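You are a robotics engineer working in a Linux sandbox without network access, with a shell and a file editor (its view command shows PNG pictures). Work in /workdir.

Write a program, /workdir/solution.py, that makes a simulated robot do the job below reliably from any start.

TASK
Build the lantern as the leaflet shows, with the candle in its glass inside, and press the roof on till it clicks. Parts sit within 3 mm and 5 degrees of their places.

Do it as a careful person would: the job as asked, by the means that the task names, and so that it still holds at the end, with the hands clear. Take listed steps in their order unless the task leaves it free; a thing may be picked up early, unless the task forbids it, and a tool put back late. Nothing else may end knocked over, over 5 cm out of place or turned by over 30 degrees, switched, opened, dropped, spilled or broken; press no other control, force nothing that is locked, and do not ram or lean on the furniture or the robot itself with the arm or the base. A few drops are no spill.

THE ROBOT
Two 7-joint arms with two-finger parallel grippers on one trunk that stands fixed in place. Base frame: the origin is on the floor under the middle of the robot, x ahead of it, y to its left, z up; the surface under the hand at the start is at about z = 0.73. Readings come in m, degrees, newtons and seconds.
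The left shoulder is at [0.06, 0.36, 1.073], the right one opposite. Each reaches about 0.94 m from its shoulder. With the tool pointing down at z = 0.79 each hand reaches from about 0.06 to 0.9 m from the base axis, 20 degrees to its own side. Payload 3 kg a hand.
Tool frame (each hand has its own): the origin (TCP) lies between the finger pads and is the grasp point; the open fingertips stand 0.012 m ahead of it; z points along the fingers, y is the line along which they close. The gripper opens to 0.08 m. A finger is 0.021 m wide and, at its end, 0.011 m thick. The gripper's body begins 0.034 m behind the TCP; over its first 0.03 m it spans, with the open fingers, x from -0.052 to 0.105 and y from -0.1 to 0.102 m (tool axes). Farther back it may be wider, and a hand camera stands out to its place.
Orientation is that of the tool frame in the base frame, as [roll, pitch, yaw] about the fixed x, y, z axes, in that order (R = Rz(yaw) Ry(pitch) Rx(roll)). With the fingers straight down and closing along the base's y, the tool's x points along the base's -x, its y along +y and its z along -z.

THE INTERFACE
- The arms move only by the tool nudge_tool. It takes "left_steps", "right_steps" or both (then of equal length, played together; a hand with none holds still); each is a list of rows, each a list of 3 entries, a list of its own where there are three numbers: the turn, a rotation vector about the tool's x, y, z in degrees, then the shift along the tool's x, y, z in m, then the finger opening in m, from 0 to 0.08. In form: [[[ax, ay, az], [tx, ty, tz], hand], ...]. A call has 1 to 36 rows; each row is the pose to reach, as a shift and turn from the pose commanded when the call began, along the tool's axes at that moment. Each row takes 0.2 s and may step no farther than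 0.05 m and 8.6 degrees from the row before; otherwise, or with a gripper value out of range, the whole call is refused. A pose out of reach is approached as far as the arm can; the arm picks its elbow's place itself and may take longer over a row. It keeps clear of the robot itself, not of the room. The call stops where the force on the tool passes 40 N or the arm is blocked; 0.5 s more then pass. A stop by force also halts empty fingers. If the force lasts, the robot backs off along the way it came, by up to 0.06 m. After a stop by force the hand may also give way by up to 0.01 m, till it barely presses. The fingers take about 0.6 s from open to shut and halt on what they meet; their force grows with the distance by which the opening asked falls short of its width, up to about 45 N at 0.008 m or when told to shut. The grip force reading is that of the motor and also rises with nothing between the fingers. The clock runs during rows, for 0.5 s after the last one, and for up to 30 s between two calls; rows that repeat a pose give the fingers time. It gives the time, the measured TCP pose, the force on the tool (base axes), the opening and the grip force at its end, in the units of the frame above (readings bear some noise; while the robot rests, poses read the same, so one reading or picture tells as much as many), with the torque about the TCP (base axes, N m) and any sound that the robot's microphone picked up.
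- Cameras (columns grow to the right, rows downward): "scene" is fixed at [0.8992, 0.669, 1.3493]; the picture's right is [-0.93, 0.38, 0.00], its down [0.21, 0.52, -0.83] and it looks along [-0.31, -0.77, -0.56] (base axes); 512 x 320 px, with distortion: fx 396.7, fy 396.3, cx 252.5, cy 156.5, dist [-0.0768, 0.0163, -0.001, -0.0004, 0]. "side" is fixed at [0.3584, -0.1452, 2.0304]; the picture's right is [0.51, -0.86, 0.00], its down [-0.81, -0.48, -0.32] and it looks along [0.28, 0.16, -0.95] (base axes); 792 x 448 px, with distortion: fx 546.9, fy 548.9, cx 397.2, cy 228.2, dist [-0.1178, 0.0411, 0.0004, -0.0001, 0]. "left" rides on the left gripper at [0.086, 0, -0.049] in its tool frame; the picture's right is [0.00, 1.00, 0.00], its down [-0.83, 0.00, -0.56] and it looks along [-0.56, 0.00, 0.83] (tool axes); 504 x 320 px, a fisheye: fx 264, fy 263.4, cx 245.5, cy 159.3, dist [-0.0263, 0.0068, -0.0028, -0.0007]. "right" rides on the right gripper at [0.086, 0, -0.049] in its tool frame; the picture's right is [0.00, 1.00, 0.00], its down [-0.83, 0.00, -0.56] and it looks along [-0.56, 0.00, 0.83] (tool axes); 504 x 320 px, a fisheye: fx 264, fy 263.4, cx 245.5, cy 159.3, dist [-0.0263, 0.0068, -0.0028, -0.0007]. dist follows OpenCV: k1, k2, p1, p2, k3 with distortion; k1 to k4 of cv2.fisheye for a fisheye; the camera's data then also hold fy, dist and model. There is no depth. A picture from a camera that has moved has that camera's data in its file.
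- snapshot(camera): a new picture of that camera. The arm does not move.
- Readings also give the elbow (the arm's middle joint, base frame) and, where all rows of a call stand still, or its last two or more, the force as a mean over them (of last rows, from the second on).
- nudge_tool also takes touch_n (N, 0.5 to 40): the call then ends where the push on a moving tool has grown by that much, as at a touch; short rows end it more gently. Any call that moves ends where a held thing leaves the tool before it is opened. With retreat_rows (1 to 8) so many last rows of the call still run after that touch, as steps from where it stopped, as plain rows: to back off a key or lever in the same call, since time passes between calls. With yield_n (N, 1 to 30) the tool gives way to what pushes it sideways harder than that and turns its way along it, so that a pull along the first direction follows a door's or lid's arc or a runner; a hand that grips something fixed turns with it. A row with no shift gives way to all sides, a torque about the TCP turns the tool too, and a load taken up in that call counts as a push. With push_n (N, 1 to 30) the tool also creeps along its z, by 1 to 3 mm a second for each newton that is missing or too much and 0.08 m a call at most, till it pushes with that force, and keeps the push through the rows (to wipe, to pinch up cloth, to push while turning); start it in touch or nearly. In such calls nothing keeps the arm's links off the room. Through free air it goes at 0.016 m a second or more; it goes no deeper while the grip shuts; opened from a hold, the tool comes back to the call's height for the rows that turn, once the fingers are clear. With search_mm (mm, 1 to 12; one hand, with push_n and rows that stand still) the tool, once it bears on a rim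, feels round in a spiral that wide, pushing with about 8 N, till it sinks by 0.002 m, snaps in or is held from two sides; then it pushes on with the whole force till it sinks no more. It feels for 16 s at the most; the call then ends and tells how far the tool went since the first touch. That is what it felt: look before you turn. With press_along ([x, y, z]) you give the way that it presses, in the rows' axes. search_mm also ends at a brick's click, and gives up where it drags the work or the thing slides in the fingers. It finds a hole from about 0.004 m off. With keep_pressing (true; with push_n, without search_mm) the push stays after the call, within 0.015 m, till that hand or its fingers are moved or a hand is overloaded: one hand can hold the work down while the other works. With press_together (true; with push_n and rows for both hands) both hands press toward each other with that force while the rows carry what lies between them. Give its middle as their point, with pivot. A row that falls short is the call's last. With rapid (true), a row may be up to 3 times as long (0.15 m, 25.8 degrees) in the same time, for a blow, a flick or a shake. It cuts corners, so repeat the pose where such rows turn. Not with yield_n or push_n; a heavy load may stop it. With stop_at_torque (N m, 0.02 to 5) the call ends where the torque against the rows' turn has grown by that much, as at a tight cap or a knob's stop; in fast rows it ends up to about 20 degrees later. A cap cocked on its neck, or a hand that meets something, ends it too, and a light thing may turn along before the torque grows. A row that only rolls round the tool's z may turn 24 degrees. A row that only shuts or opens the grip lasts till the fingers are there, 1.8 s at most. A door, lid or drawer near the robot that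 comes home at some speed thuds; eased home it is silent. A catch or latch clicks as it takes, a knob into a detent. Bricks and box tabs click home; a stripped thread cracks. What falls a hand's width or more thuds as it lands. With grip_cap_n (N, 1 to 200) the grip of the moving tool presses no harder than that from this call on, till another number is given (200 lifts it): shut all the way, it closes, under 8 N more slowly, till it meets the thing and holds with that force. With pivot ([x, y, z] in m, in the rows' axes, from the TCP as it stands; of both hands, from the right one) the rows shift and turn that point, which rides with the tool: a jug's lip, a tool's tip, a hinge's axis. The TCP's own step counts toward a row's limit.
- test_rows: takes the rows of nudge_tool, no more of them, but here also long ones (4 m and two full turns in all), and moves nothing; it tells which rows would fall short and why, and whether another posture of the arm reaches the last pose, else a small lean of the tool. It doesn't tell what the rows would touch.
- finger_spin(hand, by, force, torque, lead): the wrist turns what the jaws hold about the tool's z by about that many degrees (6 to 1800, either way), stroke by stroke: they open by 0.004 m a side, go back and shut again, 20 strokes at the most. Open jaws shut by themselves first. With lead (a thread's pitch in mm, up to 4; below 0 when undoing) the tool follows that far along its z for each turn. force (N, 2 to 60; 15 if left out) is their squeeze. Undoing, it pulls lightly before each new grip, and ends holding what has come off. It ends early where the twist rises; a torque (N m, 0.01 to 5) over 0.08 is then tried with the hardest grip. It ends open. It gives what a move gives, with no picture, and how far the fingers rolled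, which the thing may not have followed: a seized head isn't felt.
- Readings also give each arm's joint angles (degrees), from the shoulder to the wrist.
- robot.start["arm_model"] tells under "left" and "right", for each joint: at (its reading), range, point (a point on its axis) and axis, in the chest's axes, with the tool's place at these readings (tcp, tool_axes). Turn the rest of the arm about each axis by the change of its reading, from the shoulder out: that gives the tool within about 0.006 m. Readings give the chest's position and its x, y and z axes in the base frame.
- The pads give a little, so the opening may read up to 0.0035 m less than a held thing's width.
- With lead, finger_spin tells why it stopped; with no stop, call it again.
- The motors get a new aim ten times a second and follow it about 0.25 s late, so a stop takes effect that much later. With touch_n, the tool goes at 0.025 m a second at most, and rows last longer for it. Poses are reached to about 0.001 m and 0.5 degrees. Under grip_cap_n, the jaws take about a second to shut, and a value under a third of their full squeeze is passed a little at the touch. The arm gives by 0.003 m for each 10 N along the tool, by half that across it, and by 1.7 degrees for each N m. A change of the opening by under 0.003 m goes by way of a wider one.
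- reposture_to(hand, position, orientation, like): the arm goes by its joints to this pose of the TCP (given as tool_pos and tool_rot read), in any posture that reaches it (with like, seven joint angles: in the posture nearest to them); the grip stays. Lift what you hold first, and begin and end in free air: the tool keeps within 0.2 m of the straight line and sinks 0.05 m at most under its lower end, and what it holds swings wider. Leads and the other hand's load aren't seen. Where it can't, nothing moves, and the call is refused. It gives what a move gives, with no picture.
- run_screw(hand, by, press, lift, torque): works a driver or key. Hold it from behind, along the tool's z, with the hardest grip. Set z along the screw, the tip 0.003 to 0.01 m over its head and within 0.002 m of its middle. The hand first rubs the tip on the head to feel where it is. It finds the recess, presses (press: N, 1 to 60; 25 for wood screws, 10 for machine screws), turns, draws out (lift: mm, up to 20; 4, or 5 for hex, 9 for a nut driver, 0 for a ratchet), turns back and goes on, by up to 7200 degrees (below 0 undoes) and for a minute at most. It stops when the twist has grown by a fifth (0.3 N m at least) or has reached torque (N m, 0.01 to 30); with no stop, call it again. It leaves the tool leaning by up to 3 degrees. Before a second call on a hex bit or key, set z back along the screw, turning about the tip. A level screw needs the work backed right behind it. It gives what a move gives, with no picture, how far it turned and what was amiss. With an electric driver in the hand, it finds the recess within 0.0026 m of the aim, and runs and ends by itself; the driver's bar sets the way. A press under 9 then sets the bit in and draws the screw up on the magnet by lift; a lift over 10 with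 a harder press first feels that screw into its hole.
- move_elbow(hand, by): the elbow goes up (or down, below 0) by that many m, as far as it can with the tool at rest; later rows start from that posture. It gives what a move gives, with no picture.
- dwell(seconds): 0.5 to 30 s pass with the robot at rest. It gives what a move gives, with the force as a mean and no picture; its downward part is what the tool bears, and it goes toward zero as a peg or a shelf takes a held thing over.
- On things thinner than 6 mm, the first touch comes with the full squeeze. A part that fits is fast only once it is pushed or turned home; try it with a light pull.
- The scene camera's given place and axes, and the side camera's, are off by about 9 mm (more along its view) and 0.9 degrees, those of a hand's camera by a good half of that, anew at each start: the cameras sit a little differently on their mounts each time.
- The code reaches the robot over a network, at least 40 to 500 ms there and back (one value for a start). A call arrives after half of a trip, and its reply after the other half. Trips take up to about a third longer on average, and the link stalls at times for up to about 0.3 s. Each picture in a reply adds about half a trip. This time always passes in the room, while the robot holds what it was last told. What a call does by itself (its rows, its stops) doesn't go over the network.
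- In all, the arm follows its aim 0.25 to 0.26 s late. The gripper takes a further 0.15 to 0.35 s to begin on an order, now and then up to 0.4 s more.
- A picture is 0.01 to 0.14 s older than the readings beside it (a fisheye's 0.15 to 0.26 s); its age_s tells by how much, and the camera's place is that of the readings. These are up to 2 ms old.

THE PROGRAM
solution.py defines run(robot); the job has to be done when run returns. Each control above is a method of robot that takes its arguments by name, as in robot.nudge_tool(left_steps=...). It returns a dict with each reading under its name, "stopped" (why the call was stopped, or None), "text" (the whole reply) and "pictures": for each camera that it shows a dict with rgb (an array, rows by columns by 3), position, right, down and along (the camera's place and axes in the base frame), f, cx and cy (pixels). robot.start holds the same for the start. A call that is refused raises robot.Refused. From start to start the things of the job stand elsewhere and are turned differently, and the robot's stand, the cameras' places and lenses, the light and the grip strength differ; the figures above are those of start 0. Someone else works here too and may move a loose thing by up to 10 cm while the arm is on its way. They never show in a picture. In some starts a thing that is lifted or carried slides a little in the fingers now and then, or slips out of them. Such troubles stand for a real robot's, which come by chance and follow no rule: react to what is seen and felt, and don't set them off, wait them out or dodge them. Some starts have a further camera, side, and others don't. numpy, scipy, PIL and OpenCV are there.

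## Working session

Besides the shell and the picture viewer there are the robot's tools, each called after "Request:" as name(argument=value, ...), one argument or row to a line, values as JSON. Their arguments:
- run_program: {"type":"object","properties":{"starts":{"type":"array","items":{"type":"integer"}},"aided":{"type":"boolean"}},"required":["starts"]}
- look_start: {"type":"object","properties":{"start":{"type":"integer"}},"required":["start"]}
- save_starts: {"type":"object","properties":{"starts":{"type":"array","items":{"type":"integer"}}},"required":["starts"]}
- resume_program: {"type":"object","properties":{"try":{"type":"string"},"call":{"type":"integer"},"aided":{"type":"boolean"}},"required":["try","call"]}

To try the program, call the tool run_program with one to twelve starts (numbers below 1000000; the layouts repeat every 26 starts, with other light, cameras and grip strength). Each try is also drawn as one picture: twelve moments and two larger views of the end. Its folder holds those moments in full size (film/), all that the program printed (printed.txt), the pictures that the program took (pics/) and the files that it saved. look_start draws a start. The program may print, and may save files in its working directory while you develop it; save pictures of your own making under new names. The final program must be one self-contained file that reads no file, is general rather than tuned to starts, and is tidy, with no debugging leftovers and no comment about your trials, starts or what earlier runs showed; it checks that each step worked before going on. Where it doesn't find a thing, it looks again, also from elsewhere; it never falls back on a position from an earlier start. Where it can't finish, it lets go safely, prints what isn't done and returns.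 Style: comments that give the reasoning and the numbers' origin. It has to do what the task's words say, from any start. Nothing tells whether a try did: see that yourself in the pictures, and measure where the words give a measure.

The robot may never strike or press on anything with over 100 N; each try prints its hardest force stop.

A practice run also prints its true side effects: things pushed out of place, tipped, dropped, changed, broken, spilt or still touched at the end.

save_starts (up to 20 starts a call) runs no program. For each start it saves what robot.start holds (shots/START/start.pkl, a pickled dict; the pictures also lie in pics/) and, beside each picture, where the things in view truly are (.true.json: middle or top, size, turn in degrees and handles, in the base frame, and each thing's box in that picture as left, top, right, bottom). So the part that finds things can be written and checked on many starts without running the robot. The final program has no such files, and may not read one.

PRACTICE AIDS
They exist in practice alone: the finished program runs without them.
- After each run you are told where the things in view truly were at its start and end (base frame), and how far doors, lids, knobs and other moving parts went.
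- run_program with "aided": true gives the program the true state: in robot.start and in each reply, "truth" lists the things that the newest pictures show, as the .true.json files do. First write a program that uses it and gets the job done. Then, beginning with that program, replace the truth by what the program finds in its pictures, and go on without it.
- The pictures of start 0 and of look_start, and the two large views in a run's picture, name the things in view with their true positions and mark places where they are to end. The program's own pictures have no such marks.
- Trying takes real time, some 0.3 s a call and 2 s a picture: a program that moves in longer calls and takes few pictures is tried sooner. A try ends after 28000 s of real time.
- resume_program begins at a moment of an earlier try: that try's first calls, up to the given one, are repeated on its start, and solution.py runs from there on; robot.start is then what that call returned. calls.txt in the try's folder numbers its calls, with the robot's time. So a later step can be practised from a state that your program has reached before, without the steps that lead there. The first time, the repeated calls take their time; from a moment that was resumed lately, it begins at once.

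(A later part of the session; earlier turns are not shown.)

```bash
cd /workdir && sed -n 1,420p src/e_job.py
```

```text
# ------------------------------------------------------------------------------------------------------- the job

# The leaflet's steps, each with the part's seat in the frame. The red panes go in the grooves nearest to and farthest
# from the robot, the green ones left and right, as its view from above shows.
STEPS = [("glass", Pose([0.0, 0.0, 0.012])), ("candle", Pose([0.0, 0.0, 0.0175])),
         ("red", Pose([0.039, 0.0, 0.0115], turn("z", 90))), ("red", Pose([-0.039, 0.0, 0.0115], turn("z", 90))),
         ("green", Pose([0.0, -0.039, 0.0115])), ("green", Pose([0.0, 0.039, 0.0115])),
         ("roof", Pose([0.0, 0.0, 0.095]))]
LABELS = {"frame": "frame", "glass": "glass", "candle": "candle", "red": "red pane", "green": "green pane", "roof": "roof"}
# Camera places from which each spot on the table is seen from several sides. The table's right end stands against a
# wall, so the right hand stays farther in.
OVERVIEW = {"left": [(0.56, 0.42), (0.68, 0.29), (0.66, 0.05), (0.56, 0.12)],
            "right": [(0.56, -0.36), (0.68, -0.27), (0.66, -0.05), (0.56, -0.12)]}
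# A search takes a fit as the part if over half of its outline shows. Where the part is expected anyway, and fingers or
# panes hide much of it, half of that will do: an outline with nothing behind it finds next to no edges.
SURE, LIKELY = 0.55, 0.28


class Thing:
    def __init__(self, name, pose):
        self.name, self.pose = name, pose

    def plumb(self):
        """The pose to grip by. A pane leans a little in the rack, and the fingers will set it straight."""
        if self.pose.tilt > 6:
            return self.pose
        grip = KINDS[self.name].grips[0].p
        return Pose(self.pose.apply(grip) - grip, turn("z", self.pose.yaw))

    def middle(self):
        return Pose(self.pose.apply(SKINS[self.name][:, 2].mean() * UP))


def aimed_at(point, distance, R):
    """The tool pose with axes R whose camera looks at point from that distance."""
    return Pose(point - R @ (MOUNT.p + distance * MOUNT.R[:, 2]), R)


def overhang(points, *tools):
    """How far points in the tool frame reach below the TCP in any of these poses."""
    return -min((points @ tool.R[2]).min() for tool in tools)


def way_up(tool):
    """The steepest direction in which the pads slide along what is between them without pushing it."""
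    y = tool.R[:, 1]
    return unit(UP - y * y[2])


class Job:
    def __init__(self, robot):
        self.arms = {side: Arm(robot, side) for side in SIDE}
        self.frame = None  # the frame's pose
        self.mat = self.rear = self.right = None  # the mat's cells, the x of its rear edge and the y of its right one
        self.calibrated = False
        self.shifted = np.zeros(3)  # how far the frame has been slid to make room
        self.built, self.loose, self.fixtures, self.blocked = [], [], [], []

    def lantern(self):
        return [Thing("frame", self.frame)] + [Thing(name, self.frame @ seat) for name, seat in self.built]

    def things(self, but=None):
        if self.frame is None:
            return []
        return self.lantern() + self.fixtures + [thing for thing in self.loose if thing is not but]

    def fit(self, thing, views, spread, axes=None, also=()):
        """Fits one thing, allowing for what the others (and those in also) hide of it."""
        others = [other for other in self.things(thing) + list(also)
                  if other.name != "rack" and not other.name == thing.name == "frame"]
        bodies = [(colour, other.pose.apply(vertices)) for other in others for colour, vertices in SHAPES[other.name]]
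        return fit(thing.name, thing.pose, views, bodies, spread, axes)

    def room(self, things):
        return Room(things, self.rear, self.right, self.blocked)

    def on_mat(self, points):
        cells = np.rint((points[:, :2] - [XS[0], YS[0]]) / CELL).astype(int)
        return self.mat[tuple(np.clip(cells, 0, np.array(self.mat.shape) - 1).T)].all()

    # Moving about

    def travel(self, arm, goal, hang=0.0, step=0.04, opening=None):
        """Goes up, across and down to goal, 2 cm above all things. hang is how far a load reaches below the TCP."""
        if arm.load is None and abs(arm.joints[2]) > 55:
            arm.go(arm.aim.at_height(max(arm.aim.p[2], 1.0)))
            arm.unwind()
        spheres = hand_spheres(0.08)
        hang = max([hang] + [(spheres[:, 3] - spheres[:, :3] @ q.R[2]).max() for q in (arm.aim, goal)])
        tops = [thing.pose.apply(SKINS[thing.name])[:, 2].max() for thing in self.things()]
        level = max(tops + [MAT_Z + POST_TOP]) + 0.02 + hang
        way = rows(arm.side, [arm.aim] + [pose.at_height(max(level, pose.p[2])) for pose in (arm.aim, goal)], step)
        for pose in way:  # a turning hand may pass out of reach between two good poses, so the way is bent inward there
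            inward = 0.004 * unit((SHOULDER[arm.side] - pose.p) * [1, 1, 0])
            while (pose.p[2] > level - 0.001 and
                   reach_margin(arm.side, pose.p, pose.R) < 0.004 < reach_margin(arm.side, pose.p + 50 * inward, pose.R)):
                pose.p = pose.p + inward
        arm.follow(way + [goal], opening)

    def low_way(self, side, thing, held, start, goal):
        """The lowest, and then the shortest, way from start to goal on which a held thing stays over the mat and, like
        the hand, 8 mm from all others; None if there is none. It may turn at two points of a square round the frame,
        and so pass in between the posts, which leave the glass 10 mm on either side."""
        room, load = self.room(self.things(thing)), held.apply(SKINS[thing.name][::3])
        spheres = np.vstack([hand_spheres(KINDS[thing.name].width), np.pad(load, ((0, 0), (0, 1)))])
        square = [self.frame.apply(p) for p in block((-0.08, 0.0, 0.125), (-0.125, 0.0, 0.125), (0.0,)) if p.any()]
        routes = [[]] + [[a] for a in square] + [[a, b] for a in square for b in square if 0 < np.linalg.norm(a - b) < 0.13]
        routes.sort(key=lambda route: np.linalg.norm(np.diff([start.p, *route, goal.p], axis=0)[:, :2], axis=1).sum())
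        # The part's underside is just off the mat, at the glass's hover, or over the candle and the roof (0.062 high).
        levels = MAT_Z + np.array([0.025, 0.046, 0.077]) + overhang(load, start, goal)
        for level, route in itertools.product(np.unique(np.maximum(levels, max(start.p[2], goal.p[2]))), routes):
            way = [pose.at_height(level) for pose in [start] + [Pose(p, goal.R) for p in route] + [goal]]
            poses = rows(side, way, 0.01)
            p, R = np.array([pose.p for pose in poses]), np.array([pose.R for pose in poses])
            if self.on_mat(p) and reach_margin(side, p, R).min() > 0.004:
                centres = p[:, None] + spheres[:, :3] @ R.transpose(0, 2, 1)
                if (np.minimum(room.distance(centres), centres[..., 2] - MAT_Z) - spheres[:, 3]).min() > 0.008:
                    return [start, *way, goal]
        return None

    def park(self, arm):
        rest = Pose(PARK[arm.side], hand_axes(0))
        if np.linalg.norm(arm.aim.p - rest.p) > 0.01:
            self.travel(arm, rest)
            if arm.load is None and abs(arm.joints[2]) > 18:  # here there is room to undo even a little winding
                arm.unwind()

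    def other(self, arm):
        return self.arms[OTHER[arm.side]]

    def take(self, side):
        """The arm of that side, with the other one out of its way."""
        self.park(self.other(self.arms[side]))
        return self.arms[side]

    # Finding things

    def overview(self, attempt):
        """Eight pictures from 0.34 above the mat; each further attempt looks from somewhat different places."""
        views = []
        for side in SIDE:
            arm = self.take(side)
            for x, y in OVERVIEW[side]:
                camera = np.array([x - 0.02 * (attempt % 3), y + 0.03 * (attempt % 2), 1.08])
                self.travel(arm, aimed_at(camera, 0.0, hand_axes(-15 * (attempt % 3) * SIDE[side], -10)), opening=0.08)
                views.append(arm.look())
        return views

    def circle_round(self, side, point, yaws):
        """Pictures of point from several sides, from 0.22 away: as near as keeps the fingertips above the posts."""
        arm, views = self.take(side), []
        for yaw in np.array(yaws) * SIDE[side]:
            for lean in (0, 10, -10, 20, -20):
                pose = aimed_at(point, 0.22, hand_axes(yaw, lean))
                if reach_margin(side, pose.p, pose.R) > 0.008 and pose.p[2] > MAT_Z + POST_TOP + 0.03:
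                    self.travel(arm, pose)
                    views.append(arm.look())
                    break
        return views

    def close_ups(self, point):
        return self.circle_round("left" if point[1] > 0 else "right", point, (50, 0, -60, -120))

    def calibrate(self, views):
        """Fits the frame and both cameras' mounts at once. A mount's error turns with the hand and the frame does not,
        so pictures with the hand turned by up to 145 degrees tell the two apart."""
        for side in reversed(SIDE):
            views += self.circle_round(side, self.frame.p + 0.045 * UP, (45, 0, -50, -100))
        self.frame, quality = fit("frame", self.frame, views, [], (8, 8, 0.1, 0.01, 0.01, 5), eyes=list(self.arms.values()))
        if quality < 0.75:  # the bare, black frame should show nearly all of its outline
            for arm in self.arms.values():
                arm.mount = MOUNT
            raise Setback("the pictures of the frame do not agree")
        self.calibrated = True

    def find_frame(self, views, volume):
        for start in candidates("frame", volume, XS[:, None] + 0 * YS < self.rear, upright("frame"), 4):
            if not self.calibrated:
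                self.frame = start
                return self.calibrate(views)
            # Its four sides look alike, so the turn nearest to the last one seen keeps them apart.
            start.R = turn("z", self.frame.yaw + wrap(start.yaw - self.frame.yaw, 90))
            self.frame, last = start, self.frame
            self.frame, quality = self.fit(Thing("frame", start), views, (4, 4, 0.1, 0.01, 0.01, 4))
            if quality > SURE:
                return
            self.frame = last
        raise Setback("the frame is not to be seen")

    def unclaimed(self, name, frame_gap):
        """The cells in which to search: not on the leaflet, whose pictures look like parts, nor on a like part."""
        allowed = XS[:, None] + 0 * YS < self.rear + 0.02
        for other in self.things():
            gap = frame_gap if other.name == "frame" else 0.02 * (other.name == name)
            allowed &= np.hypot(XS[:, None] - other.pose.p[0], YS - other.pose.p[1]) >= gap
        return allowed

    def is_new(self, thing):
        return not any(other.name == thing.name and np.linalg.norm(other.middle().p - thing.middle().p) < 0.008
                       for other in self.things())

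    def polish(self, thing, views):
        """Refines a rough find and gives its quality. What nearly stands on the mat is taken to stand on it."""
        thing.pose, quality = self.fit(thing, views, (3, 3, 3, 6, 6, 4), thing.middle())
        if thing.pose.tilt < 6 and abs(thing.pose.p[2] - MAT_Z) < 0.004:
            thing.pose = thing.plumb().at_height(MAT_Z)
            thing.pose, quality = self.fit(thing, views, (2, 2, 0.1, 2 if KINDS[thing.name] is PANE else 0.01, 0.01, 2))
        return quality * self.is_new(thing)

    def find_upright(self, name, views, volume):
        for start in candidates(name, volume, self.unclaimed(name, 0.07), upright(name), 8):
            thing = Thing(name, start)
            thing.pose, quality = self.fit(thing, views, (4, 4, 4, 6, 6, 6))
            if quality > LIKELY and self.polish(thing, views) > SURE:
                self.loose.append(thing)
                return True
        return False

    def find_fallen(self, name, seats, views, volume):
        """Looks for a part that does not stand on the mat: it may be in or on its seat, or lie anywhere. The likeliest
        place is looked at closely, from four more sides."""
        starts = [self.frame @ seat.raised(dz) for seat in seats for dz in (0.0, 0.012)]
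        starts += candidates(name, volume, self.unclaimed(name, 0.0), upright(name), 3)
        starts += candidates(name, volume, self.unclaimed(name, 0.0), fallen(name), 4, per_place=5)
        found = []
        for start in starts:
            thing = Thing(name, start)
            for spread in (6, 6, 8, 12, 12, 12), (4, 4, 4, 8, 8, 8):
                thing.pose, quality = self.fit(thing, views, spread, thing.middle())
            found.append((quality * self.is_new(thing), thing))
        found.sort(key=lambda option: -option[0])
        views = views + self.close_ups(found[0][1].middle().p)
        likely = [thing for _, thing in found[:3]]
        if name in ROUND:  # the outline is much the same end for end, so both ways round are tried
            flip = Pose(2 * SKINS[name][:, 2].mean() * UP, turn("x", 180))
            likely += [Thing(name, thing.pose @ flip) for thing in likely]
        quality, thing = max(((self.polish(thing, views), thing) for thing in likely), key=lambda option: option[0])
        if quality > 0.75 * SURE:
            self.loose.append(thing)

    def survey(self, attempt):
        """Finds the mat, the frame, and every part that is still to go in."""
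        self.loose = []
        views = self.overview(attempt)
        volume = colour_volume(views)
        self.mat = mat_cells(volume)
        self.rear, self.right = XS[self.mat.sum(1) > 30].max(), YS[self.mat.sum(0) > 30].min()
        self.find_frame(views, volume)
        volume = colour_volume(views)  # once more, with the cameras' true mounts
        to_do = STEPS[len(self.built):]
        unseen = [name for name, _ in to_do if not self.find_upright(name, views, volume)]
        panes = [thing.pose for thing in self.loose if KINDS[thing.name] is PANE]
        if len(panes) == 4 and not self.fixtures:  # the rack is fixed to the mat, and the four panes mark its middle
            middle = np.mean([pane.p for pane in panes], 0)
            self.fixtures = [Thing("rack", Pose(middle, turn("z", wrap(panes[0].yaw, 180))))]
        for name in unseen:
            self.find_fallen(name, [seat for part, seat in to_do[:1] if part == name], views, volume)

    def check_frame(self, views, also=()):
        """The frame stands loose, so its place is taken anew from each close look."""
        pose, quality = self.fit(Thing("frame", self.frame), views, (3, 3, 0.1, 0.01, 0.01, 2), also=also)
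        if quality < SURE:
            raise Setback("the frame is no longer where it was")
        self.frame = pose

    def look_both(self, arm):
        """The lantern's top as the working hand sees it, and as the free hand does from the side. That one comes as
        near as the robot lets it (0.11 between the hands), with 3 cm of reach to spare."""
        free, target = self.other(arm), self.frame.p + 0.11 * UP
        for distance, yaw in itertools.product((0.36, 0.4, 0.44, 0.5), (45, 58, 32)):
            pose, nearer = (aimed_at(target, d, hand_axes(-yaw * SIDE[free.side], 20)) for d in (distance, distance - 0.03))
            if hands_apart(pose, arm.aim) > 0.11 and free.can_reach(pose, nearer):
                self.travel(free, pose, opening=0.08)
                break
        views = [free.look(beside=arm)]
        self.park(free)
        return views + [arm.look()]

    # Handling

    def holds(self, arm, name):
        """The pads give, so the opening may read 3.5 mm less than the part's width; on nothing it reads under 1 mm."""
        return max(KINDS[name].width - 0.005, 0.001) < arm.width < KINDS[name].width + 0.004

    def grip(self, arm, name, pick, away=UP):
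        """Comes in from away and shuts the fingers at pick. Gives by how much they missed it, in the pads' plane."""
        above = Pose(0.026 * away) @ pick
        arm.go(Pose(STAND_OFF * away) @ pick, above, step=0.02, touch_n=8)
        arm.settle(above)
        if not arm.go(Pose(arm.aim.p + pick.p - above.p, arm.aim.R), step=0.006, rest=1, touch_n=6):
            arm.settle(pick)
        elif np.linalg.norm(arm.pose.p - pick.p) > 0.003:
            self.blocked.append(pick)
            raise Setback("the hand met something on its way to the " + LABELS[name])
        slack = arm.pose.local(pick.p) * [1, 0, 1]
        arm.go(opening=0.0, grip_cap_n=KINDS[name].squeeze, rest=3)
        if not self.holds(arm, name):
            raise Setback("the fingers did not close on the " + LABELS[name])
        return slack

    def fetch(self, thing, plan):
        """Looks once more from just above the part, as it may have been moved, then grips it and lifts it clear of
        the rack's height. Gives the arm and the part's pose in its tool frame."""
        arm, planned, kind = self.take(plan.side), thing.plumb(), KINDS[thing.name]
        away, aside, spread = way_up(plan.pick), 0.0, (3, 3, 0.1, 0.01, 0.01, 3)
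        if planned.tilt > 6:
            away, spread = -plan.pick.R[:, 2], (2, 2, 0.5, 0.5, 0.5, 2)
        elif kind is PANE:  # from straight above, the camera would see only its edge
            aside, spread = 0.03 * plan.pick.R[:, 1], (0.3, 3, 0.1, 1, 0.01, 0.3)
        self.travel(arm, Pose(STAND_OFF * away + aside) @ plan.pick, opening=kind.opening)
        pose, quality = self.fit(thing, [arm.look()], spread, thing.middle() if planned.tilt > 6 else None)
        if quality < LIKELY or np.linalg.norm(pose.p - thing.pose.p) > 0.004:
            raise Setback("the %s is no longer where it was" % LABELS[thing.name])
        thing.pose = pose
        pick = thing.plumb() @ planned.inverse() @ plan.pick
        slack = self.grip(arm, thing.name, pick, away)
        self.loose.remove(thing)
        held = Pose(slack) @ plan.grip.inverse()
        arm.load = thing, held, pick
        arm.go(Pose(0.022 * way_up(arm.aim)) @ arm.aim, step=0.008)
        return arm, held

    def carry(self, arm, goal):
        """Moves the load at half speed. The glass can break and the candle roll away, so these two are kept as low as
        the way allows. Over the top, 12 mm are added in case the part has slid down in the fingers."""
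        thing, held, _ = arm.load
        way = self.low_way(arm.side, thing, held, arm.aim, goal) if thing.name in ROUND else None
        if way:
            arm.follow(rows(arm.side, way, 0.02))
        else:
            self.travel(arm, goal, overhang(held.apply(SKINS[thing.name]), arm.aim, goal) + 0.012, step=0.02)

    def release(self, arm):
        """Opens by only 6 mm a side, since room is short, and waits out the gripper's lag before it draws off."""
        arm.load = None
        arm.go(opening=min(arm.width + 0.012, 0.08), rest=5)
        arm.go(Pose(STAND_OFF * way_up(arm.aim)) @ arm.aim, step=0.015)

    def set_down(self, arm, goal):
        """Lowers the part till it touches, 11 mm below goal at most, and lets go."""
        arm.go(arm.aim.raised(goal.p[2] - arm.pose.p[2] - 0.011), step=0.003, touch_n=3)
        self.release(arm)

    def set_aside(self, thing, plan):
        arm, _ = self.fetch(thing, plan)
        goal = plan.target @ plan.grip
        self.carry(arm, goal.raised(0.025))
        self.set_down(arm, goal)
        self.loose.append(Thing(thing.name, plan.target))
        if thing.pose.tilt > 45:  # what lay on its side may roll, or fall over again
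            self.survey(0)

    # Making room

    def free_spots(self, thing, radius):
        """Places, 15 mm apart, where something of that radius stays 8 mm inside the mat and 14 mm from all else."""
        margin = cv2.distanceTransform(self.mat, cv2.DIST_L2, 5)[::5, ::5] * CELL
        spots = np.array([[XS[5 * i], YS[5 * j], MAT_Z] for i, j in np.argwhere(margin > radius + 0.008)]).reshape(-1, 3)
        return [Pose(spot) for spot in spots[self.room(self.things(thing)).distance(spots + 0.01 * UP) > radius + 0.014]]

    def access(self, thing, others):
        return self.room(others).access(thing.name, thing.plumb())

    def clear_neighbour(self, thing, needed):
        """Moves a loose part a hand's half length away if that raises the access to thing above needed."""
        for other in self.loose:
            rest, radius = [t for t in self.things(thing) if t is not other], KINDS[other.name].radius
            if other is not thing and KINDS[other.name] is not PANE and self.access(thing, rest) > needed:
                gap = max(0.12, np.linalg.norm(other.pose.p - thing.pose.p) + 0.03)
                spots = [spot for spot in self.free_spots(other, radius) if np.linalg.norm(spot.p - thing.pose.p) > gap]
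                room = self.room(self.things(other))
                plan = room.detour(other.name, other.plumb(), spots, lambda spot: min(room.access(other.name, spot), 12))
                if plan.score > -8:
                    self.set_aside(other, plan)
                    return True
        return False

    def plan_slide(self, shift):
        """A grip on a post to slide the frame by shift. It has to stay on the mat, 12 mm from other things, and
        within 45 mm of where it stood, as nothing may end 5 cm out of place."""
        frame, grips = Pose(shift) @ self.frame, KINDS["frame"].grips
        corners = frame.apply(squared((KINDS["frame"].radius, 0.0)))
        if (np.linalg.norm(self.shifted + shift) > 0.045 or not self.on_mat(corners)
                or self.room(self.fixtures + self.loose).distance(frame.apply(SKINS["frame"])).min() < 0.012):
            return NO_PLAN
        room, plans = self.room(self.things()[1:]), []
        for post in squared((0.039, 0.0)):
            start = self.frame @ Pose(post)
            scores = np.minimum(room.rate("frame", start, grips), room.rate("frame", Pose(shift) @ start, grips))
            plans.append(pair("frame", grips, start, Pose(shift), scores, scores))
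        return best_of(*plans)

    def shift_frame(self, thing, needed):
        """Slides the frame aside if that raises the access to thing above needed; each centimetre costs a point."""
        others, best = self.fixtures + [other for other in self.loose if other is not thing], NO_PLAN
        for shift in np.vstack([circle(radius, 0.0, 12) for radius in (0.015, 0.03, 0.042)]):
            gain = self.access(thing, [Thing(part.name, Pose(shift) @ part.pose) for part in self.lantern()] + others)
            if gain > needed:
                plan = self.plan_slide(shift)
                best = best_of(best, plan._replace(score=gain - 100 * np.linalg.norm(shift) + 0.2 * plan.score))
        return self.slide_frame(best)

    def slide_frame(self, plan):
        if plan is NO_PLAN:
            return False
        arm = self.take(plan.side)
        self.travel(arm, plan.pick.raised(STAND_OFF), opening=KINDS["frame"].opening)
        self.grip(arm, "frame", plan.pick)
        arm.go(plan.target @ arm.aim, step=0.003, rest=1)
        self.release(arm)
        self.frame, self.shifted = plan.target @ self.frame, self.shifted + plan.target.p
        self.check_frame([arm.look()])
        return True

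    # Building

    def lowest_turn(self, thing, plan):
        """The fingers pass between the posts only one behind the other. A round part may go in with the hand turned by
        any right angle, so the turn is taken that opens the lowest way."""
        def level(option):
```

```bash
cd /workdir && sed -n 420,600p src/e_job.py
```

```text
        def level(option):
            goal = option.target.at_height(MAT_Z + KINDS[thing.name].hover) @ option.grip
            way = self.low_way(option.side, thing, option.grip.inverse(), option.pick, goal)
            return round(way[1].p[2] - goal.p[2], 2) if way else np.inf
        return min((plan._replace(grip=spin @ plan.grip) for spin in spins(90)), key=level)

    def line_up(self, arm, name, held, plan, aim):
        """Measures the held part and the frame in the same two pictures, so that what is left of the cameras' errors
        cancels: ring and grooves allow only 2 mm. Gives the part's pose in the tool frame, and the tool pose that puts
        it at aim (given in the frame's own axes)."""
        views = self.look_both(arm)
        if not self.holds(arm, name):
            raise Setback("the %s has left the fingers" % LABELS[name])
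        # The pads fix the part along their closing line (the second axis); it can only slide and swing between them.
        across = unit(np.cross(arm.pose.R[:, 1], UP))
        axes = Pose(arm.pose.p, np.column_stack([across, np.cross(UP, across), UP]))
        thing, roll = Thing(name, arm.pose @ held), 3 if name == "roof" else 0.3
        pose, quality = self.fit(thing, views, (0.5, 0.4, 5, 0.3, 3 if name == "roof" else 0.7, roll), axes)
        # A freer fit allows for a larger slip, and is believed only if it is clearly better.
        for spread in (3, 0.5, 8, 0.4, 6, roll), (1.5, 0.5, 2, 0.4, 2, roll):
            thing.pose, better = self.fit(thing, views, spread, axes)
        if better > quality + 0.06:
            pose, quality = thing.pose, better
        if quality < LIKELY:
            raise Setback("the %s is not seen in the fingers" % LABELS[name])
        self.check_frame(views, [Thing(name, pose)])
        held, target = arm.pose.inverse() @ pose, self.frame @ aim
        if name in ROUND:  # the posts set the hand's height and keep it level, so only the sideways miss is made up for
            goal = target @ plan.grip
            return held, Pose(goal.p + (target.p - (goal @ held).p) * [1, 1, 0], goal.R)
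        return held, target @ held.inverse()

    def insert(self, thing, plan, seat):
        """Takes a part to its seat. If it catches on the way in, it is lifted, measured again and tried anew, at last
        1.5 mm to either side. It is let go only once it is down, and the roof only once it has clicked."""
        name, kind = thing.name, KINDS[thing.name]
        aim = seat.raised(kind.drop)
        arm, held = self.fetch(thing, plan)
        arm.heard = False
        hover, entry = kind.hover - aim.p[2], kind.entry - aim.p[2]
        self.carry(arm, (self.frame @ aim @ plan.grip).raised(hover))
        for offset in (0.0, 0.0, 0.0015, -0.0015):
            held, goal = self.line_up(arm, name, held, plan, aim)
            goal = Pose(offset * (self.frame @ seat).R[:, 0]) @ goal
            # 5 N is well above the force reading's noise. Panes and roof are sent 4 mm too deep, to end on a touch.
            if not arm.go(goal.raised(entry), step=0.015, rest=1, touch_n=5):
                arm.settle(goal.raised(entry))
                arm.go(arm.aim.raised(-entry - (0.0 if kind.drop else 0.004)), step=0.004, rest=1, touch_n=5)
            short = arm.pose.p[2] - goal.p[2]
            if name == "roof" and not arm.heard and short < 0.004:
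                arm.go(arm.aim.raised(-0.012), step=0.002, touch_n=25)  # the arm gives 7.5 mm under this push
            # A part that stops within 12 mm of its depth has passed the rim or the posts' tops.
            if arm.heard if name == "roof" else short < 0.012:
                return self.release(arm)
            arm.go(arm.aim.at_height(goal.p[2] + hover), step=0.015)
        raise Setback("the %s does not go in" % LABELS[name])

    def seated(self, pose, name, seat):
        """Whether a part is within the task's 3 mm and 5 degrees of its seat."""
        offsets = [(self.frame @ seat).inverse() @ pose @ symmetry for symmetry in KINDS[name].symmetries]
        return any(np.linalg.norm(offset.apply(0.02 * UP) - 0.02 * UP) < 0.003 and offset.tilt < 5 for offset in offsets)

    def confirm(self, arm, name, seat):
        """Checks with both cameras that the part, now let go, sits where it should."""
        arm.go(arm.aim.at_height(max(arm.aim.p[2], MAT_Z + 0.16)))
        views = self.look_both(arm)
        self.check_frame(views, [Thing(name, self.frame @ seat)])
        pose, quality = self.fit(Thing(name, self.frame @ seat), views, (1.5, 1.5, 3, 2, 2, 2))
        if quality < LIKELY or not self.seated(pose, name, seat):
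            raise Setback("the %s does not seem to sit in its place" % LABELS[name])

    def best_detour(self, thing, seat):
        """The best plan to stand a part somewhere else on the mat, from where it can go straight in."""
        name, radius, room = thing.name, KINDS[thing.name].radius, self.room(self.things(thing))
        plan = room.detour(name, thing.plumb(), self.free_spots(thing, radius),
                           lambda spot: room.direct(name, spot, self.frame @ seat).score)
        if name in ROUND and thing.pose.tilt > 45 and plan.score < 0:
            # Standing it up takes a slanting hand. With no room for that, it is first laid down in the open.
            lying, slanting = Pose([-0.03, 0.0, radius], turn("y", 90)), [grasp(0.037, lean) for lean in (-60, 60)]
            rests = [spot @ spin @ lying for spot in self.free_spots(thing, 0.05)[::7] for spin in spins(90)]
            plan = best_of(plan, room.detour(name, thing.pose, rests, lambda rest: room.rate(name, rest, slanting).max()))
        return plan

    def add_part(self, name, seat):
        """One step of the leaflet, with as much rearranging beforehand as it takes."""
        if KINDS[name] is PANE and self.shifted.any():  # glass and candle are in, so the frame can go back
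            self.slide_frame(self.plan_slide(-self.shifted))
        for _ in range(5):
            choice = [thing for thing in self.loose if thing.name == name]
            if not choice:
                raise Setback("the %s is not to be seen" % LABELS[name])
            for thing in choice:  # a second look may show that the last attempt did seat it
                if self.seated(thing.pose, name, seat) and (name != "roof" or any(a.heard for a in self.arms.values())):
                    return self.loose.remove(thing)
            thing, direct = max(((thing, self.room(self.things(thing)).direct(name, thing.plumb(), self.frame @ seat))
                                 for thing in choice), key=lambda option: option[1].score)
            plan = direct
            if plan.score < 8 and KINDS[name] is not PANE:  # under about 5 mm of clearance; a pane cannot stand alone
                plan = best_of(direct, self.best_detour(thing, seat))
            # Other things are moved only if even the best plan all but grazes them, and moving them gains 3 points.
            needed = max(self.access(thing, self.things(thing)), 0) + 3
            if plan.score < -1 and needed < 7 and (self.clear_neighbour(thing, needed) or self.shift_frame(thing, needed)):
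                continue
            if plan is NO_PLAN:
                raise Setback("no hand can get at the " + LABELS[name])
            try:
                if plan is direct:
                    plan = self.lowest_turn(thing, plan) if name in ROUND else plan
                    self.insert(thing, plan, seat)
                    return self.confirm(self.arms[plan.side], name, seat)
                self.set_aside(thing, plan)
            except OutOfReach:
                self.blocked.append(plan.pick if thing in self.loose else plan.target @ plan.grip)
                raise
        raise Setback("the %s could not be brought within reach" % LABELS[name])

    def let_go(self, take_back=True):
        """Empties the hands: a part is set down where it was taken from or, without take_back, where the hand is."""
        for arm in self.arms.values():
            if arm.load and self.holds(arm, arm.load[0].name):
                pick = arm.load[2]
                if take_back:
                    self.park(self.other(arm))
                    self.carry(arm, pick.raised(0.035))
                    arm.settle(pick.raised(0.035))
                self.set_down(arm, pick)
            elif arm.opening == 0.0:
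                self.release(arm)

    def build(self):
        """Works through the leaflet, and gives up after eight setbacks in a row at one step."""
        setbacks, known = 0, False
        while len(self.built) < len(STEPS) and setbacks < 8:
            try:
                if not known:
                    self.let_go()
                    self.survey(setbacks)
                    known = True
                self.add_part(*STEPS[len(self.built)])
                self.built.append(STEPS[len(self.built)])
                setbacks = 0
            except Setback as reason:
                print("Looking again:", reason)
                setbacks, known = setbacks + 1, False

    def stand_down(self):
        """Leaves both hands empty and clear of the table."""
        for take_back in (True, True, False, False):
            try:
                self.let_go(take_back)
                for arm in self.arms.values():
                    self.park(arm)
                return
            except Setback as reason:
                print("While standing down:", reason)


def run(robot):
    job = Job(robot)
    job.build()
    job.stand_down()
    missing = [LABELS[name] for name, _ in STEPS[len(job.built):]]
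    print("Not in place: " + ", ".join(missing) if missing else "The lantern is built and its roof has clicked on.")
```

```bash
cd /workdir && cat src/d_plan.py src/c_arm.py
```

```text
# ----------------------------------------------------------------------------------------------- choosing a grip

# symmetries   turns after which the part fits just as well
# grips        tool poses, in the part's frame, with which it can go into the lantern
# other_grips  those with which it can be moved about on the mat, or stood up again
# width        between the pads when it is held; opening: of the fingers on the way to it; squeeze: the grip's cap
# radius       of the room that it takes up on the mat
# drop         how far above its seat it is let go. The gripper's body, 0.034 behind the TCP, does not pass the posts,
#              so within the frame the TCP stays 0.069 above the mat: seat height + drop + grip height.
# hover        the height of its underside above the mat at which it is measured over its seat
# entry        the one from which it is lowered slowly, just over what it has to enter
Kind = collections.namedtuple("Kind", "symmetries grips other_grips width opening squeeze radius drop hover entry")
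# pick is the tool's pose on the part as it stands; the part is put down at target, with the tool at target @ grip.
Plan = collections.namedtuple("Plan", "score side pick grip target")


def grasp(height, lean=0, yaw=0):
    return Pose(height * UP, hand_axes(yaw, lean))


def spins(step):
    return [Pose(R=turn("z", yaw)) for yaw in range(0, 360, step)]


def leaning(*heights):
    return [grasp(height, lean) for height in heights for lean in range(-90, 91, 5)]


# A pane is pinched 18 mm below its top edge, or 10 mm where its neighbours leave no more room.
PINCHES = [grasp(height, lean) for height in (0.071, 0.079) for lean in range(-30, 31, 5)]
# The roof is held by its round knob; a leaning hand grips higher, to keep the fingertips off the slopes.
KNOB_GRIPS = [grasp(0.053 + 0.003 * (abs(lean) > 10), lean, yaw) for lean in range(-55, 56, 5) for yaw in range(0, 90, 5)]
PANE = Kind(spins(180) + [Pose(0.089 * UP, turn(axis, 180)) for axis in "xy"], PINCHES, PINCHES,
            width=0.003, opening=0.03, squeeze=200, radius=0.036, drop=0.0, hover=0.132, entry=0.107)
KINDS = {
    # The glass is thin, so it gets little more than half of the full squeeze; a cap of 200 means none.
    "glass": Kind(spins(5), [grasp(0.038)], leaning(0.028, 0.038) + [grasp(0.014, lean) for lean in (-140, 140)],
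                  width=0.043, opening=0.058, squeeze=25, radius=0.022, drop=0.019, hover=0.046, entry=0.036),
    "candle": Kind(spins(5), [grasp(0.047)], leaning(0.037, 0.047),
                   width=0.034, opening=0.048, squeeze=200, radius=0.017, drop=0.005, hover=0.077, entry=0.065),
    "red": PANE,
    "green": PANE,
    "roof": Kind(spins(90), KNOB_GRIPS, KNOB_GRIPS,
                 width=0.02, opening=0.04, squeeze=200, radius=0.066, drop=0.0, hover=0.132, entry=0.107),
    # The frame is only ever slid, by the top of one post; its grip is given from that post's foot.
    "frame": Kind(spins(90), [grasp(0.094)], [],
                  width=0.014, opening=0.034, squeeze=200, radius=0.055, drop=0.0, hover=0.0, entry=0.0),
}
ROUND = ("glass", "candle")
STAND_OFF = 0.05  # a hand comes to a grip, and leaves it, along a straight line of this length
NO_PLAN = Plan(-np.inf, None, None, None, None)


def skin(name):
    """Points on a part's edges and faces, about 6 mm apart, to measure clearances against."""
    points = []
    for _, vertices in SHAPES[name]:
        for a, b in {(a, b) for face in ConvexHull(vertices).simplices for a in face for b in face if a < b}:
            points.append(np.linspace(vertices[a], vertices[b], 2 + int(np.linalg.norm(vertices[a] - vertices[b]) / 0.006)))
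    return np.unique(np.round(np.vstack(points), 3), axis=0)


SKINS = {name: skin(name) for name in SHAPES}
SKINS["candle"] = np.vstack([SKINS["candle"], circle(0.017, 0.0, 12), [[0.0, 0.0, 0.061]]])  # its foot and its wick
SKINS["rack"] = np.vstack([SKINS["rack"], block(np.linspace(-0.046, 0.046, 14), np.linspace(-0.099, 0.099, 29), (0.017,))])


def hand_spheres(opening):
    """The hand as spheres (x, y, z, radius) in the tool frame, after the robot's description and pictures of it."""
    body = [(0.0, 0.058, -0.073, 0.051), (0.0, -0.057, -0.081, 0.051)]
    body += [(0.0, y, -0.065, 0.032) for y in np.linspace(-0.072, 0.072, 7)]
    body += [(x, y, -0.04, 0.008) for x in (-0.026, 0.026) for y in np.linspace(-0.096, 0.096, 17)]
    body += [(x, y, -0.044, 0.012) for x in (-0.008, 0.008) for y in (-0.092, 0.092)]
    body += [(-0.046, y, -0.051, 0.0085) for y in (-0.014, -0.005, 0.005, 0.014)] + [(-0.036, 0.0, -0.068, 0.022)]
    camera = [(0.094, 0.0, -0.073, 0.026), (0.055, 0.0, -0.09, 0.023)]
    wrist = [(0.0, 0.0, -0.12, 0.055), (0.0, 0.0, -0.17, 0.07), (0.0, 0.0, -0.22, 0.07), (0.0, 0.0, -0.27, 0.07)]
    finger = (0.005, 0.0055, 0.0055, 0.0065), (0.004, 0.007, -0.005, 0.008), (0.0, 0.014, -0.02, 0.011)
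    fingers = [(x * i, (opening / 2 + y) * j, z, r) for i in (-1, 1) for j in (-1, 1) for x, y, z, r in finger]
    return np.unique(body + camera + wrist + fingers, axis=0)


def hands_apart(a, b):
    spheres = hand_spheres(0.08)
    return (cdist(a.apply(spheres[:, :3]), b.apply(spheres[:, :3])) - spheres[:, 3] - spheres[:, 3:]).min()


def reach_margin(side, p, R):
    """How far tool poses lie within an arm's reach; below 0 they lie outside it.

    By the arm's model the wrist's pivot is 0.207 behind the TCP and 0.088 off the tool's axis, and at most 0.7194 from
    the shoulder. The last joint may turn 154 degrees from its middle, which is 45 degrees off; a degree counts as a
    millimetre. The robot keeps its hands, each 0.2 long, 0.1 apart: so the wrist stays 0.3 from where the other waits.
    """
    wrist = p - 0.207 * R[..., :, 2]
    d = wrist - SHOULDER[side]
    along = np.sum(d * R[..., :, 2], -1)
    across = np.sqrt(np.maximum(np.sum(d * d, -1) - along ** 2, 0))
    roll = wrap(hand_yaw(R) - np.degrees(np.arctan2(d[..., 1], d[..., 0])) + 45 * SIDE[side])
    gap = np.linalg.norm((wrist - PARK[OTHER[side]])[..., :2], axis=-1)
    return np.min([0.7194 - np.hypot(across - 0.088, along), 0.001 * (154 - abs(roll)), gap - 0.3], axis=0)


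def pair(name, grips, part, target, picks, puts):
    """The hand and grip that serve best both to pick and to put, given Room.rate's scores for either.

    A deep grip lets a part slide further before it falls, so each millimetre of depth is worth 0.6 points.
    """
    total = picks.max(2) + 0.5 * puts.max(2) - 600 * np.array([grip.p[2] for grip in grips])
    s, g = np.unravel_index(total.argmax(), total.shape)
    if not np.isfinite(total[s, g]):
        return NO_PLAN
    first, second = (KINDS[name].symmetries[scores[s, g].argmax()] @ grips[g] for scores in (picks, puts))
    return Plan(picks[s, g].max(), list(SIDE)[s], part @ first, second, target)


def best_of(*plans):
    return max(plans, key=lambda plan: plan.score)


class Room:
    """The things that a hand has to keep clear of, and the poses in which it has already been stopped."""

    def __init__(self, things, rear, right, blocked):
        # The leaflet stands just behind the mat's rear edge, 0.27 high and leaning back.
        rise = np.linspace(0.0, 0.27, 15)[:, None]
        leaflet = np.dstack(np.broadcast_arrays(rear + 0.035 + 0.45 * rise, YS[::7], MAT_Z + rise)).reshape(-1, 3)
        self.tree = cKDTree(np.vstack([thing.pose.apply(SKINS[thing.name]) for thing in things] + [leaflet]))
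        self.wall = right - 0.25  # the table ends at a wall, 0.28 beyond the mat; 3 cm are kept in hand
        self.blocked = blocked

    def distance(self, points):
        return np.minimum(self.tree.query(points, distance_upper_bound=0.09)[0], points[..., 1] - self.wall)

    def rate(self, name, part, grips, opening=None):
        """Scores each hand, grip and symmetry on a part at this pose: 15 at best, -inf where it cannot be done.

        The clearance counts most: 12 points from 12 mm on, 4 at 4 mm, and below that, where the errors of camera and
        arm may use it up, it falls steeply. Spare reach adds up to 3; a turned or slanting hand costs a little.
        """
        likes = [part @ symmetry for symmetry in KINDS[name].symmetries]
        axes = np.array([like.R for like in likes])
        R = axes @ np.array([grip.R for grip in grips])[:, None]
        p = np.einsum("sij,gj->gsi", axes, [grip.p for grip in grips]) + [like.p for like in likes]
        # The part also has to be lifted over the posts from there.
        reach = np.array([np.minimum(reach_margin(side, p, R), reach_margin(side, p + 0.11 * UP, R)) for side in SIDE])
        slant = np.degrees(np.arccos(np.clip(-R[..., 2, 2], -1, 1)))
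        near = (reach.max(0) > 0.004) & (slant < 63)  # any flatter, and the forearm nears the table
        spheres = hand_spheres(opening or KINDS[name].opening)
        if part.tilt > 6:  # a lying part is approached along the fingers, and that way has to be free too
            spheres = np.vstack([spheres, spheres - [0.0, 0.0, STAND_OFF, 0.0]])
        centres = p[near][:, None] + spheres[:, :3] @ R[near].transpose(0, 2, 1)
        floor = MAT_Z - np.where(spheres[:, 2] > -0.03, 0.005, 0.002)  # the spheres bulge past the hand by about that
        clear = np.full(near.shape, -1.0)
        clear[near] = (np.minimum(self.distance(centres), centres[..., 2] - floor) - spheres[:, 3]).min(1)
        score = np.interp(clear, (0.0, 0.004, 0.012), (-8, 4, 12)) + 100 * np.minimum(reach, 0.03)
        score -= 0.01 * abs(hand_yaw(R)) + 0.1 * slant
        for tool in self.blocked:  # within 2 cm and about 25 degrees
            score -= 12 * ((np.linalg.norm(p - tool.p, axis=-1) < 0.02) & (np.linalg.norm(R - tool.R, axis=(-2, -1)) < 0.6))
        return np.where((reach > 0.004) & (clear > 0), score, -np.inf)

    def access(self, name, part):
        return self.rate(name, part, KINDS[name].other_grips).max()

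    def direct(self, name, part, seat):
        """The best plan that takes a part straight to its seat, where the fingers need 4 mm a side to let go."""
        kind = KINDS[name]
        target = seat.raised(kind.drop)
        puts = self.rate(name, target, kind.grips, kind.width + 0.008)
        return pair(name, kind.grips, part, target, self.rate(name, part, kind.grips), puts)

    def detour(self, name, part, rests, worth):
        """The best plan that sets a part down at one of rests; worth(rest) scores the way on from there.

        It is as good as its tightest step, less 6 points for handling the part twice. Rests are tried from near to
        far, 40 at most, and only while they could still beat the best so far.
        """
        grips = KINDS[name].other_grips
        picks = self.rate(name, part, grips)
        best, tried = NO_PLAN, 0
        for rest in sorted(rests, key=lambda rest: np.linalg.norm(rest.p - part.p)):
            cost = 6 + 5 * np.linalg.norm(rest.p - part.p)
            if picks.max() + 3 - cost <= best.score or tried == 40:
                break
            if not any(np.isfinite(scores).any() and reach_margin(side, rest.p + 0.15 * UP, hand_axes(0)) > -0.1
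                       for side, scores in zip(SIDE, picks)):
                continue
            onward = worth(rest)
            if min(picks.max(), onward) + 1.5 + 0.1 * onward - cost > best.score + 0.5:
                puts, tried = self.rate(name, rest, grips), tried + 1
                plan = pair(name, grips, part, rest, picks, np.where(puts > 0, puts, -np.inf))
                score = min(plan.score, onward, puts.max()) + 0.1 * (puts.max() + onward) - cost
                best = best_of(best, plan._replace(score=score))
        return best
# ------------------------------------------------------------------------------------------------- moving an arm

class Setback(Exception):
    """A step did not go as planned; the table is looked over again before the next attempt."""


class OutOfReach(Setback):
    """An arm could not get to where it was sent."""


def rows(side, way, step):
    """Poses along straight lines from the first of way through the rest, at most step and 7.8 degrees apart (a row may
    take 0.05 and 8.6). The hand turns the way round that its last joint allows."""
    poses = []
    for last, goal in zip(way, way[1:]):
        yaw0, yaw1 = (wrap(hand_yaw(q.R) + 60 * SIDE[side]) - 60 * SIDE[side] for q in (last, goal))
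        a, b = turn("z", -yaw0) @ last.R, turn("z", -yaw1) @ goal.R
        swing = Rotation.from_matrix(b @ a.T).as_rotvec()
        angle = math.hypot(yaw1 - yaw0, np.degrees(np.linalg.norm(swing)))
        n = max(1, math.ceil(np.linalg.norm(goal.p - last.p) / step), math.ceil(angle / 7.8))
        for t in np.arange(1, n + 1) / n:
            R = turn("z", yaw0 + t * (yaw1 - yaw0)) @ Rotation.from_rotvec(t * swing).as_matrix() @ a
            poses.append(Pose(last.p + t * (goal.p - last.p), R))
    return poses


class Arm:
    """One arm with its gripper and camera. pose is the tool's as measured, aim the one last commanded."""

    def __init__(self, robot, side):
        self.robot, self.side = robot, side
        self.mount, self.cast = MOUNT, None
        self.load = None  # what it carries: the Thing, its pose in the tool frame, and where the tool took it
        self.heard = False  # whether the microphone has picked up a click
        self.read(robot.start)
        self.aim = self.pose
        self.opening = min(self.width, 0.08)

    def read(self, reply):
        self.pose = Pose(reply[self.side + "_tool_pos"],
                         Rotation.from_euler("xyz", reply[self.side + "_tool_rot"], degrees=True).as_matrix())
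        self.joints, self.elbow = reply[self.side + "_joint angles"], reply[self.side + "_elbow"]
        self.width = float(reply[self.side + "_grip_width"])

    def command(self, control, **arguments):
        try:
            reply = control(**arguments)
        except self.robot.Refused as reason:
            raise Setback("a move of the %s arm was refused (%s)" % (self.side, reason)) from None
        self.read(reply)
        return reply

    def encode(self, poses):
        steps = [self.aim.inverse() @ q for q in poses]
        return [[Rotation.from_matrix(s.R).as_rotvec(degrees=True).tolist(), s.p.tolist(), float(self.opening)]
                for s in steps]

    def go(self, *way, opening=None, step=0.045, rest=0, **options):
        """Moves through way and rests there for so many rows. Tells whether a touch (touch_n) ended the move; any
        other stop is a Setback."""
        if opening is not None:
            self.opening = opening
        way = way or [self.aim]
        poses = rows(self.side, [self.aim, *way], step) + [way[-1]] * rest
        for i in range(0, len(poses), 36):
            part, first = poses[i:i + 36], self.aim
            reply = self.command(self.robot.nudge_tool, **{self.side + "_steps": self.encode(part)}, **options)
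            self.aim = part[-1]
            self.heard |= "snap" in reply["text"] or "click" in reply["text"]
            if reply["stopped"] or "out of reach" in reply["text"]:
                # The next rows count from where the arm stopped; the reply says when that is taken on the row's line.
                self.aim = self.pose
                if "on the row's line" in reply["text"]:
                    line = unit(part[-1].p - first.p)
                    self.aim = Pose(first.p + line * (line @ (self.pose.p - first.p)), part[-1].R)
            if "left the tool" in reply["text"]:
                self.load = None
                raise Setback("the part has slipped from the %s hand" % self.side)
            if reply["stopped"]:
                if "touch_n" in options:
                    return True
                raise Setback("the %s arm ran into something" % self.side)
            if np.linalg.norm(self.aim.p - part[-1].p) > 0.005:
                raise OutOfReach("the %s arm fell short" % self.side)
            if self.aim is not part[-1]:
                break
        return False

    def follow(self, poses, opening=None):
        """Goes a long way through free air. A turning hand draws the elbow out toward the wall, so after each 40 degrees
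        (axes that differ by 1) the elbow is brought back if it has come as far out as the shoulder."""
        leg = []
        for pose in poses[:-1]:
            leg.append(pose)
            if np.linalg.norm(pose.R - self.aim.R) > 1.0:
                self.go(*leg, opening=opening)
                leg = []
                if abs(self.elbow[1]) > abs(SHOULDER[self.side][1]):
                    self.raise_elbow()
        self.go(*leg, poses[-1], opening=opening)

    def can_reach(self, *way):
        poses = rows(self.side, [self.aim, *way], 0.15)[::3] + [way[-1]]
        return "short" not in self.robot.test_rows(**{self.side + "_steps": self.encode(poses)})["text"]

    def settle(self, goal, within=0.0005):
        """Poses are reached to about 1 mm but read to 0.1 mm, so the aim is corrected till the reading agrees, to half
        a degree too. Near the goal only 0.7 of the miss is taken, lest the arm overshoot to and fro."""
        for _ in range(6):
            miss = goal.p - self.pose.p
            twist = Rotation.from_matrix(goal.R @ self.pose.R.T).as_rotvec()
            if np.linalg.norm(miss * [1, 1, 0.5]) < within and np.linalg.norm(twist) < 0.008:
                break
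            gain = 0.7 if np.linalg.norm(miss) < 0.004 else 1.0
            self.go(Pose(self.aim.p + gain * miss, Rotation.from_rotvec(gain * twist).as_matrix() @ self.aim.R), rest=1)

    def raise_elbow(self):
        """At its highest the elbow stands between shoulder and wrist, and so takes up no room to the side."""
        self.command(self.robot.move_elbow, hand=self.side, by=0.3)

    def unwind(self):
        """Joints 1 and 3 can wind up against each other till the elbow swings far out. This turns joint 3 back to 0."""
        self.raise_elbow()
        swing, pitch, twist, elbow, _, wrist, roll = self.joints
        like = [swing + twist, pitch * math.cos(math.radians(twist)), 0.0, elbow, 0.0, wrist, roll]
        self.command(self.robot.reposture_to, hand=self.side, position=self.aim.p.tolist(), like=like,
                     orientation=Rotation.from_matrix(self.aim.R).as_euler("xyz", degrees=True).tolist())
        self.aim = self.pose

    def look(self, beside=None):
        """Takes a picture; beside is the other arm, if it is in view. A picture is up to 0.26 s old, hence the rest."""
        self.go(rest=2)
        hands = hand_outline(self.pose, self.width)[:-1] + (hand_outline(beside.pose, beside.width) if beside else [])
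        return View(self, self.robot.snapshot(camera=self.side)["pictures"][self.side], self.pose, hands)
```

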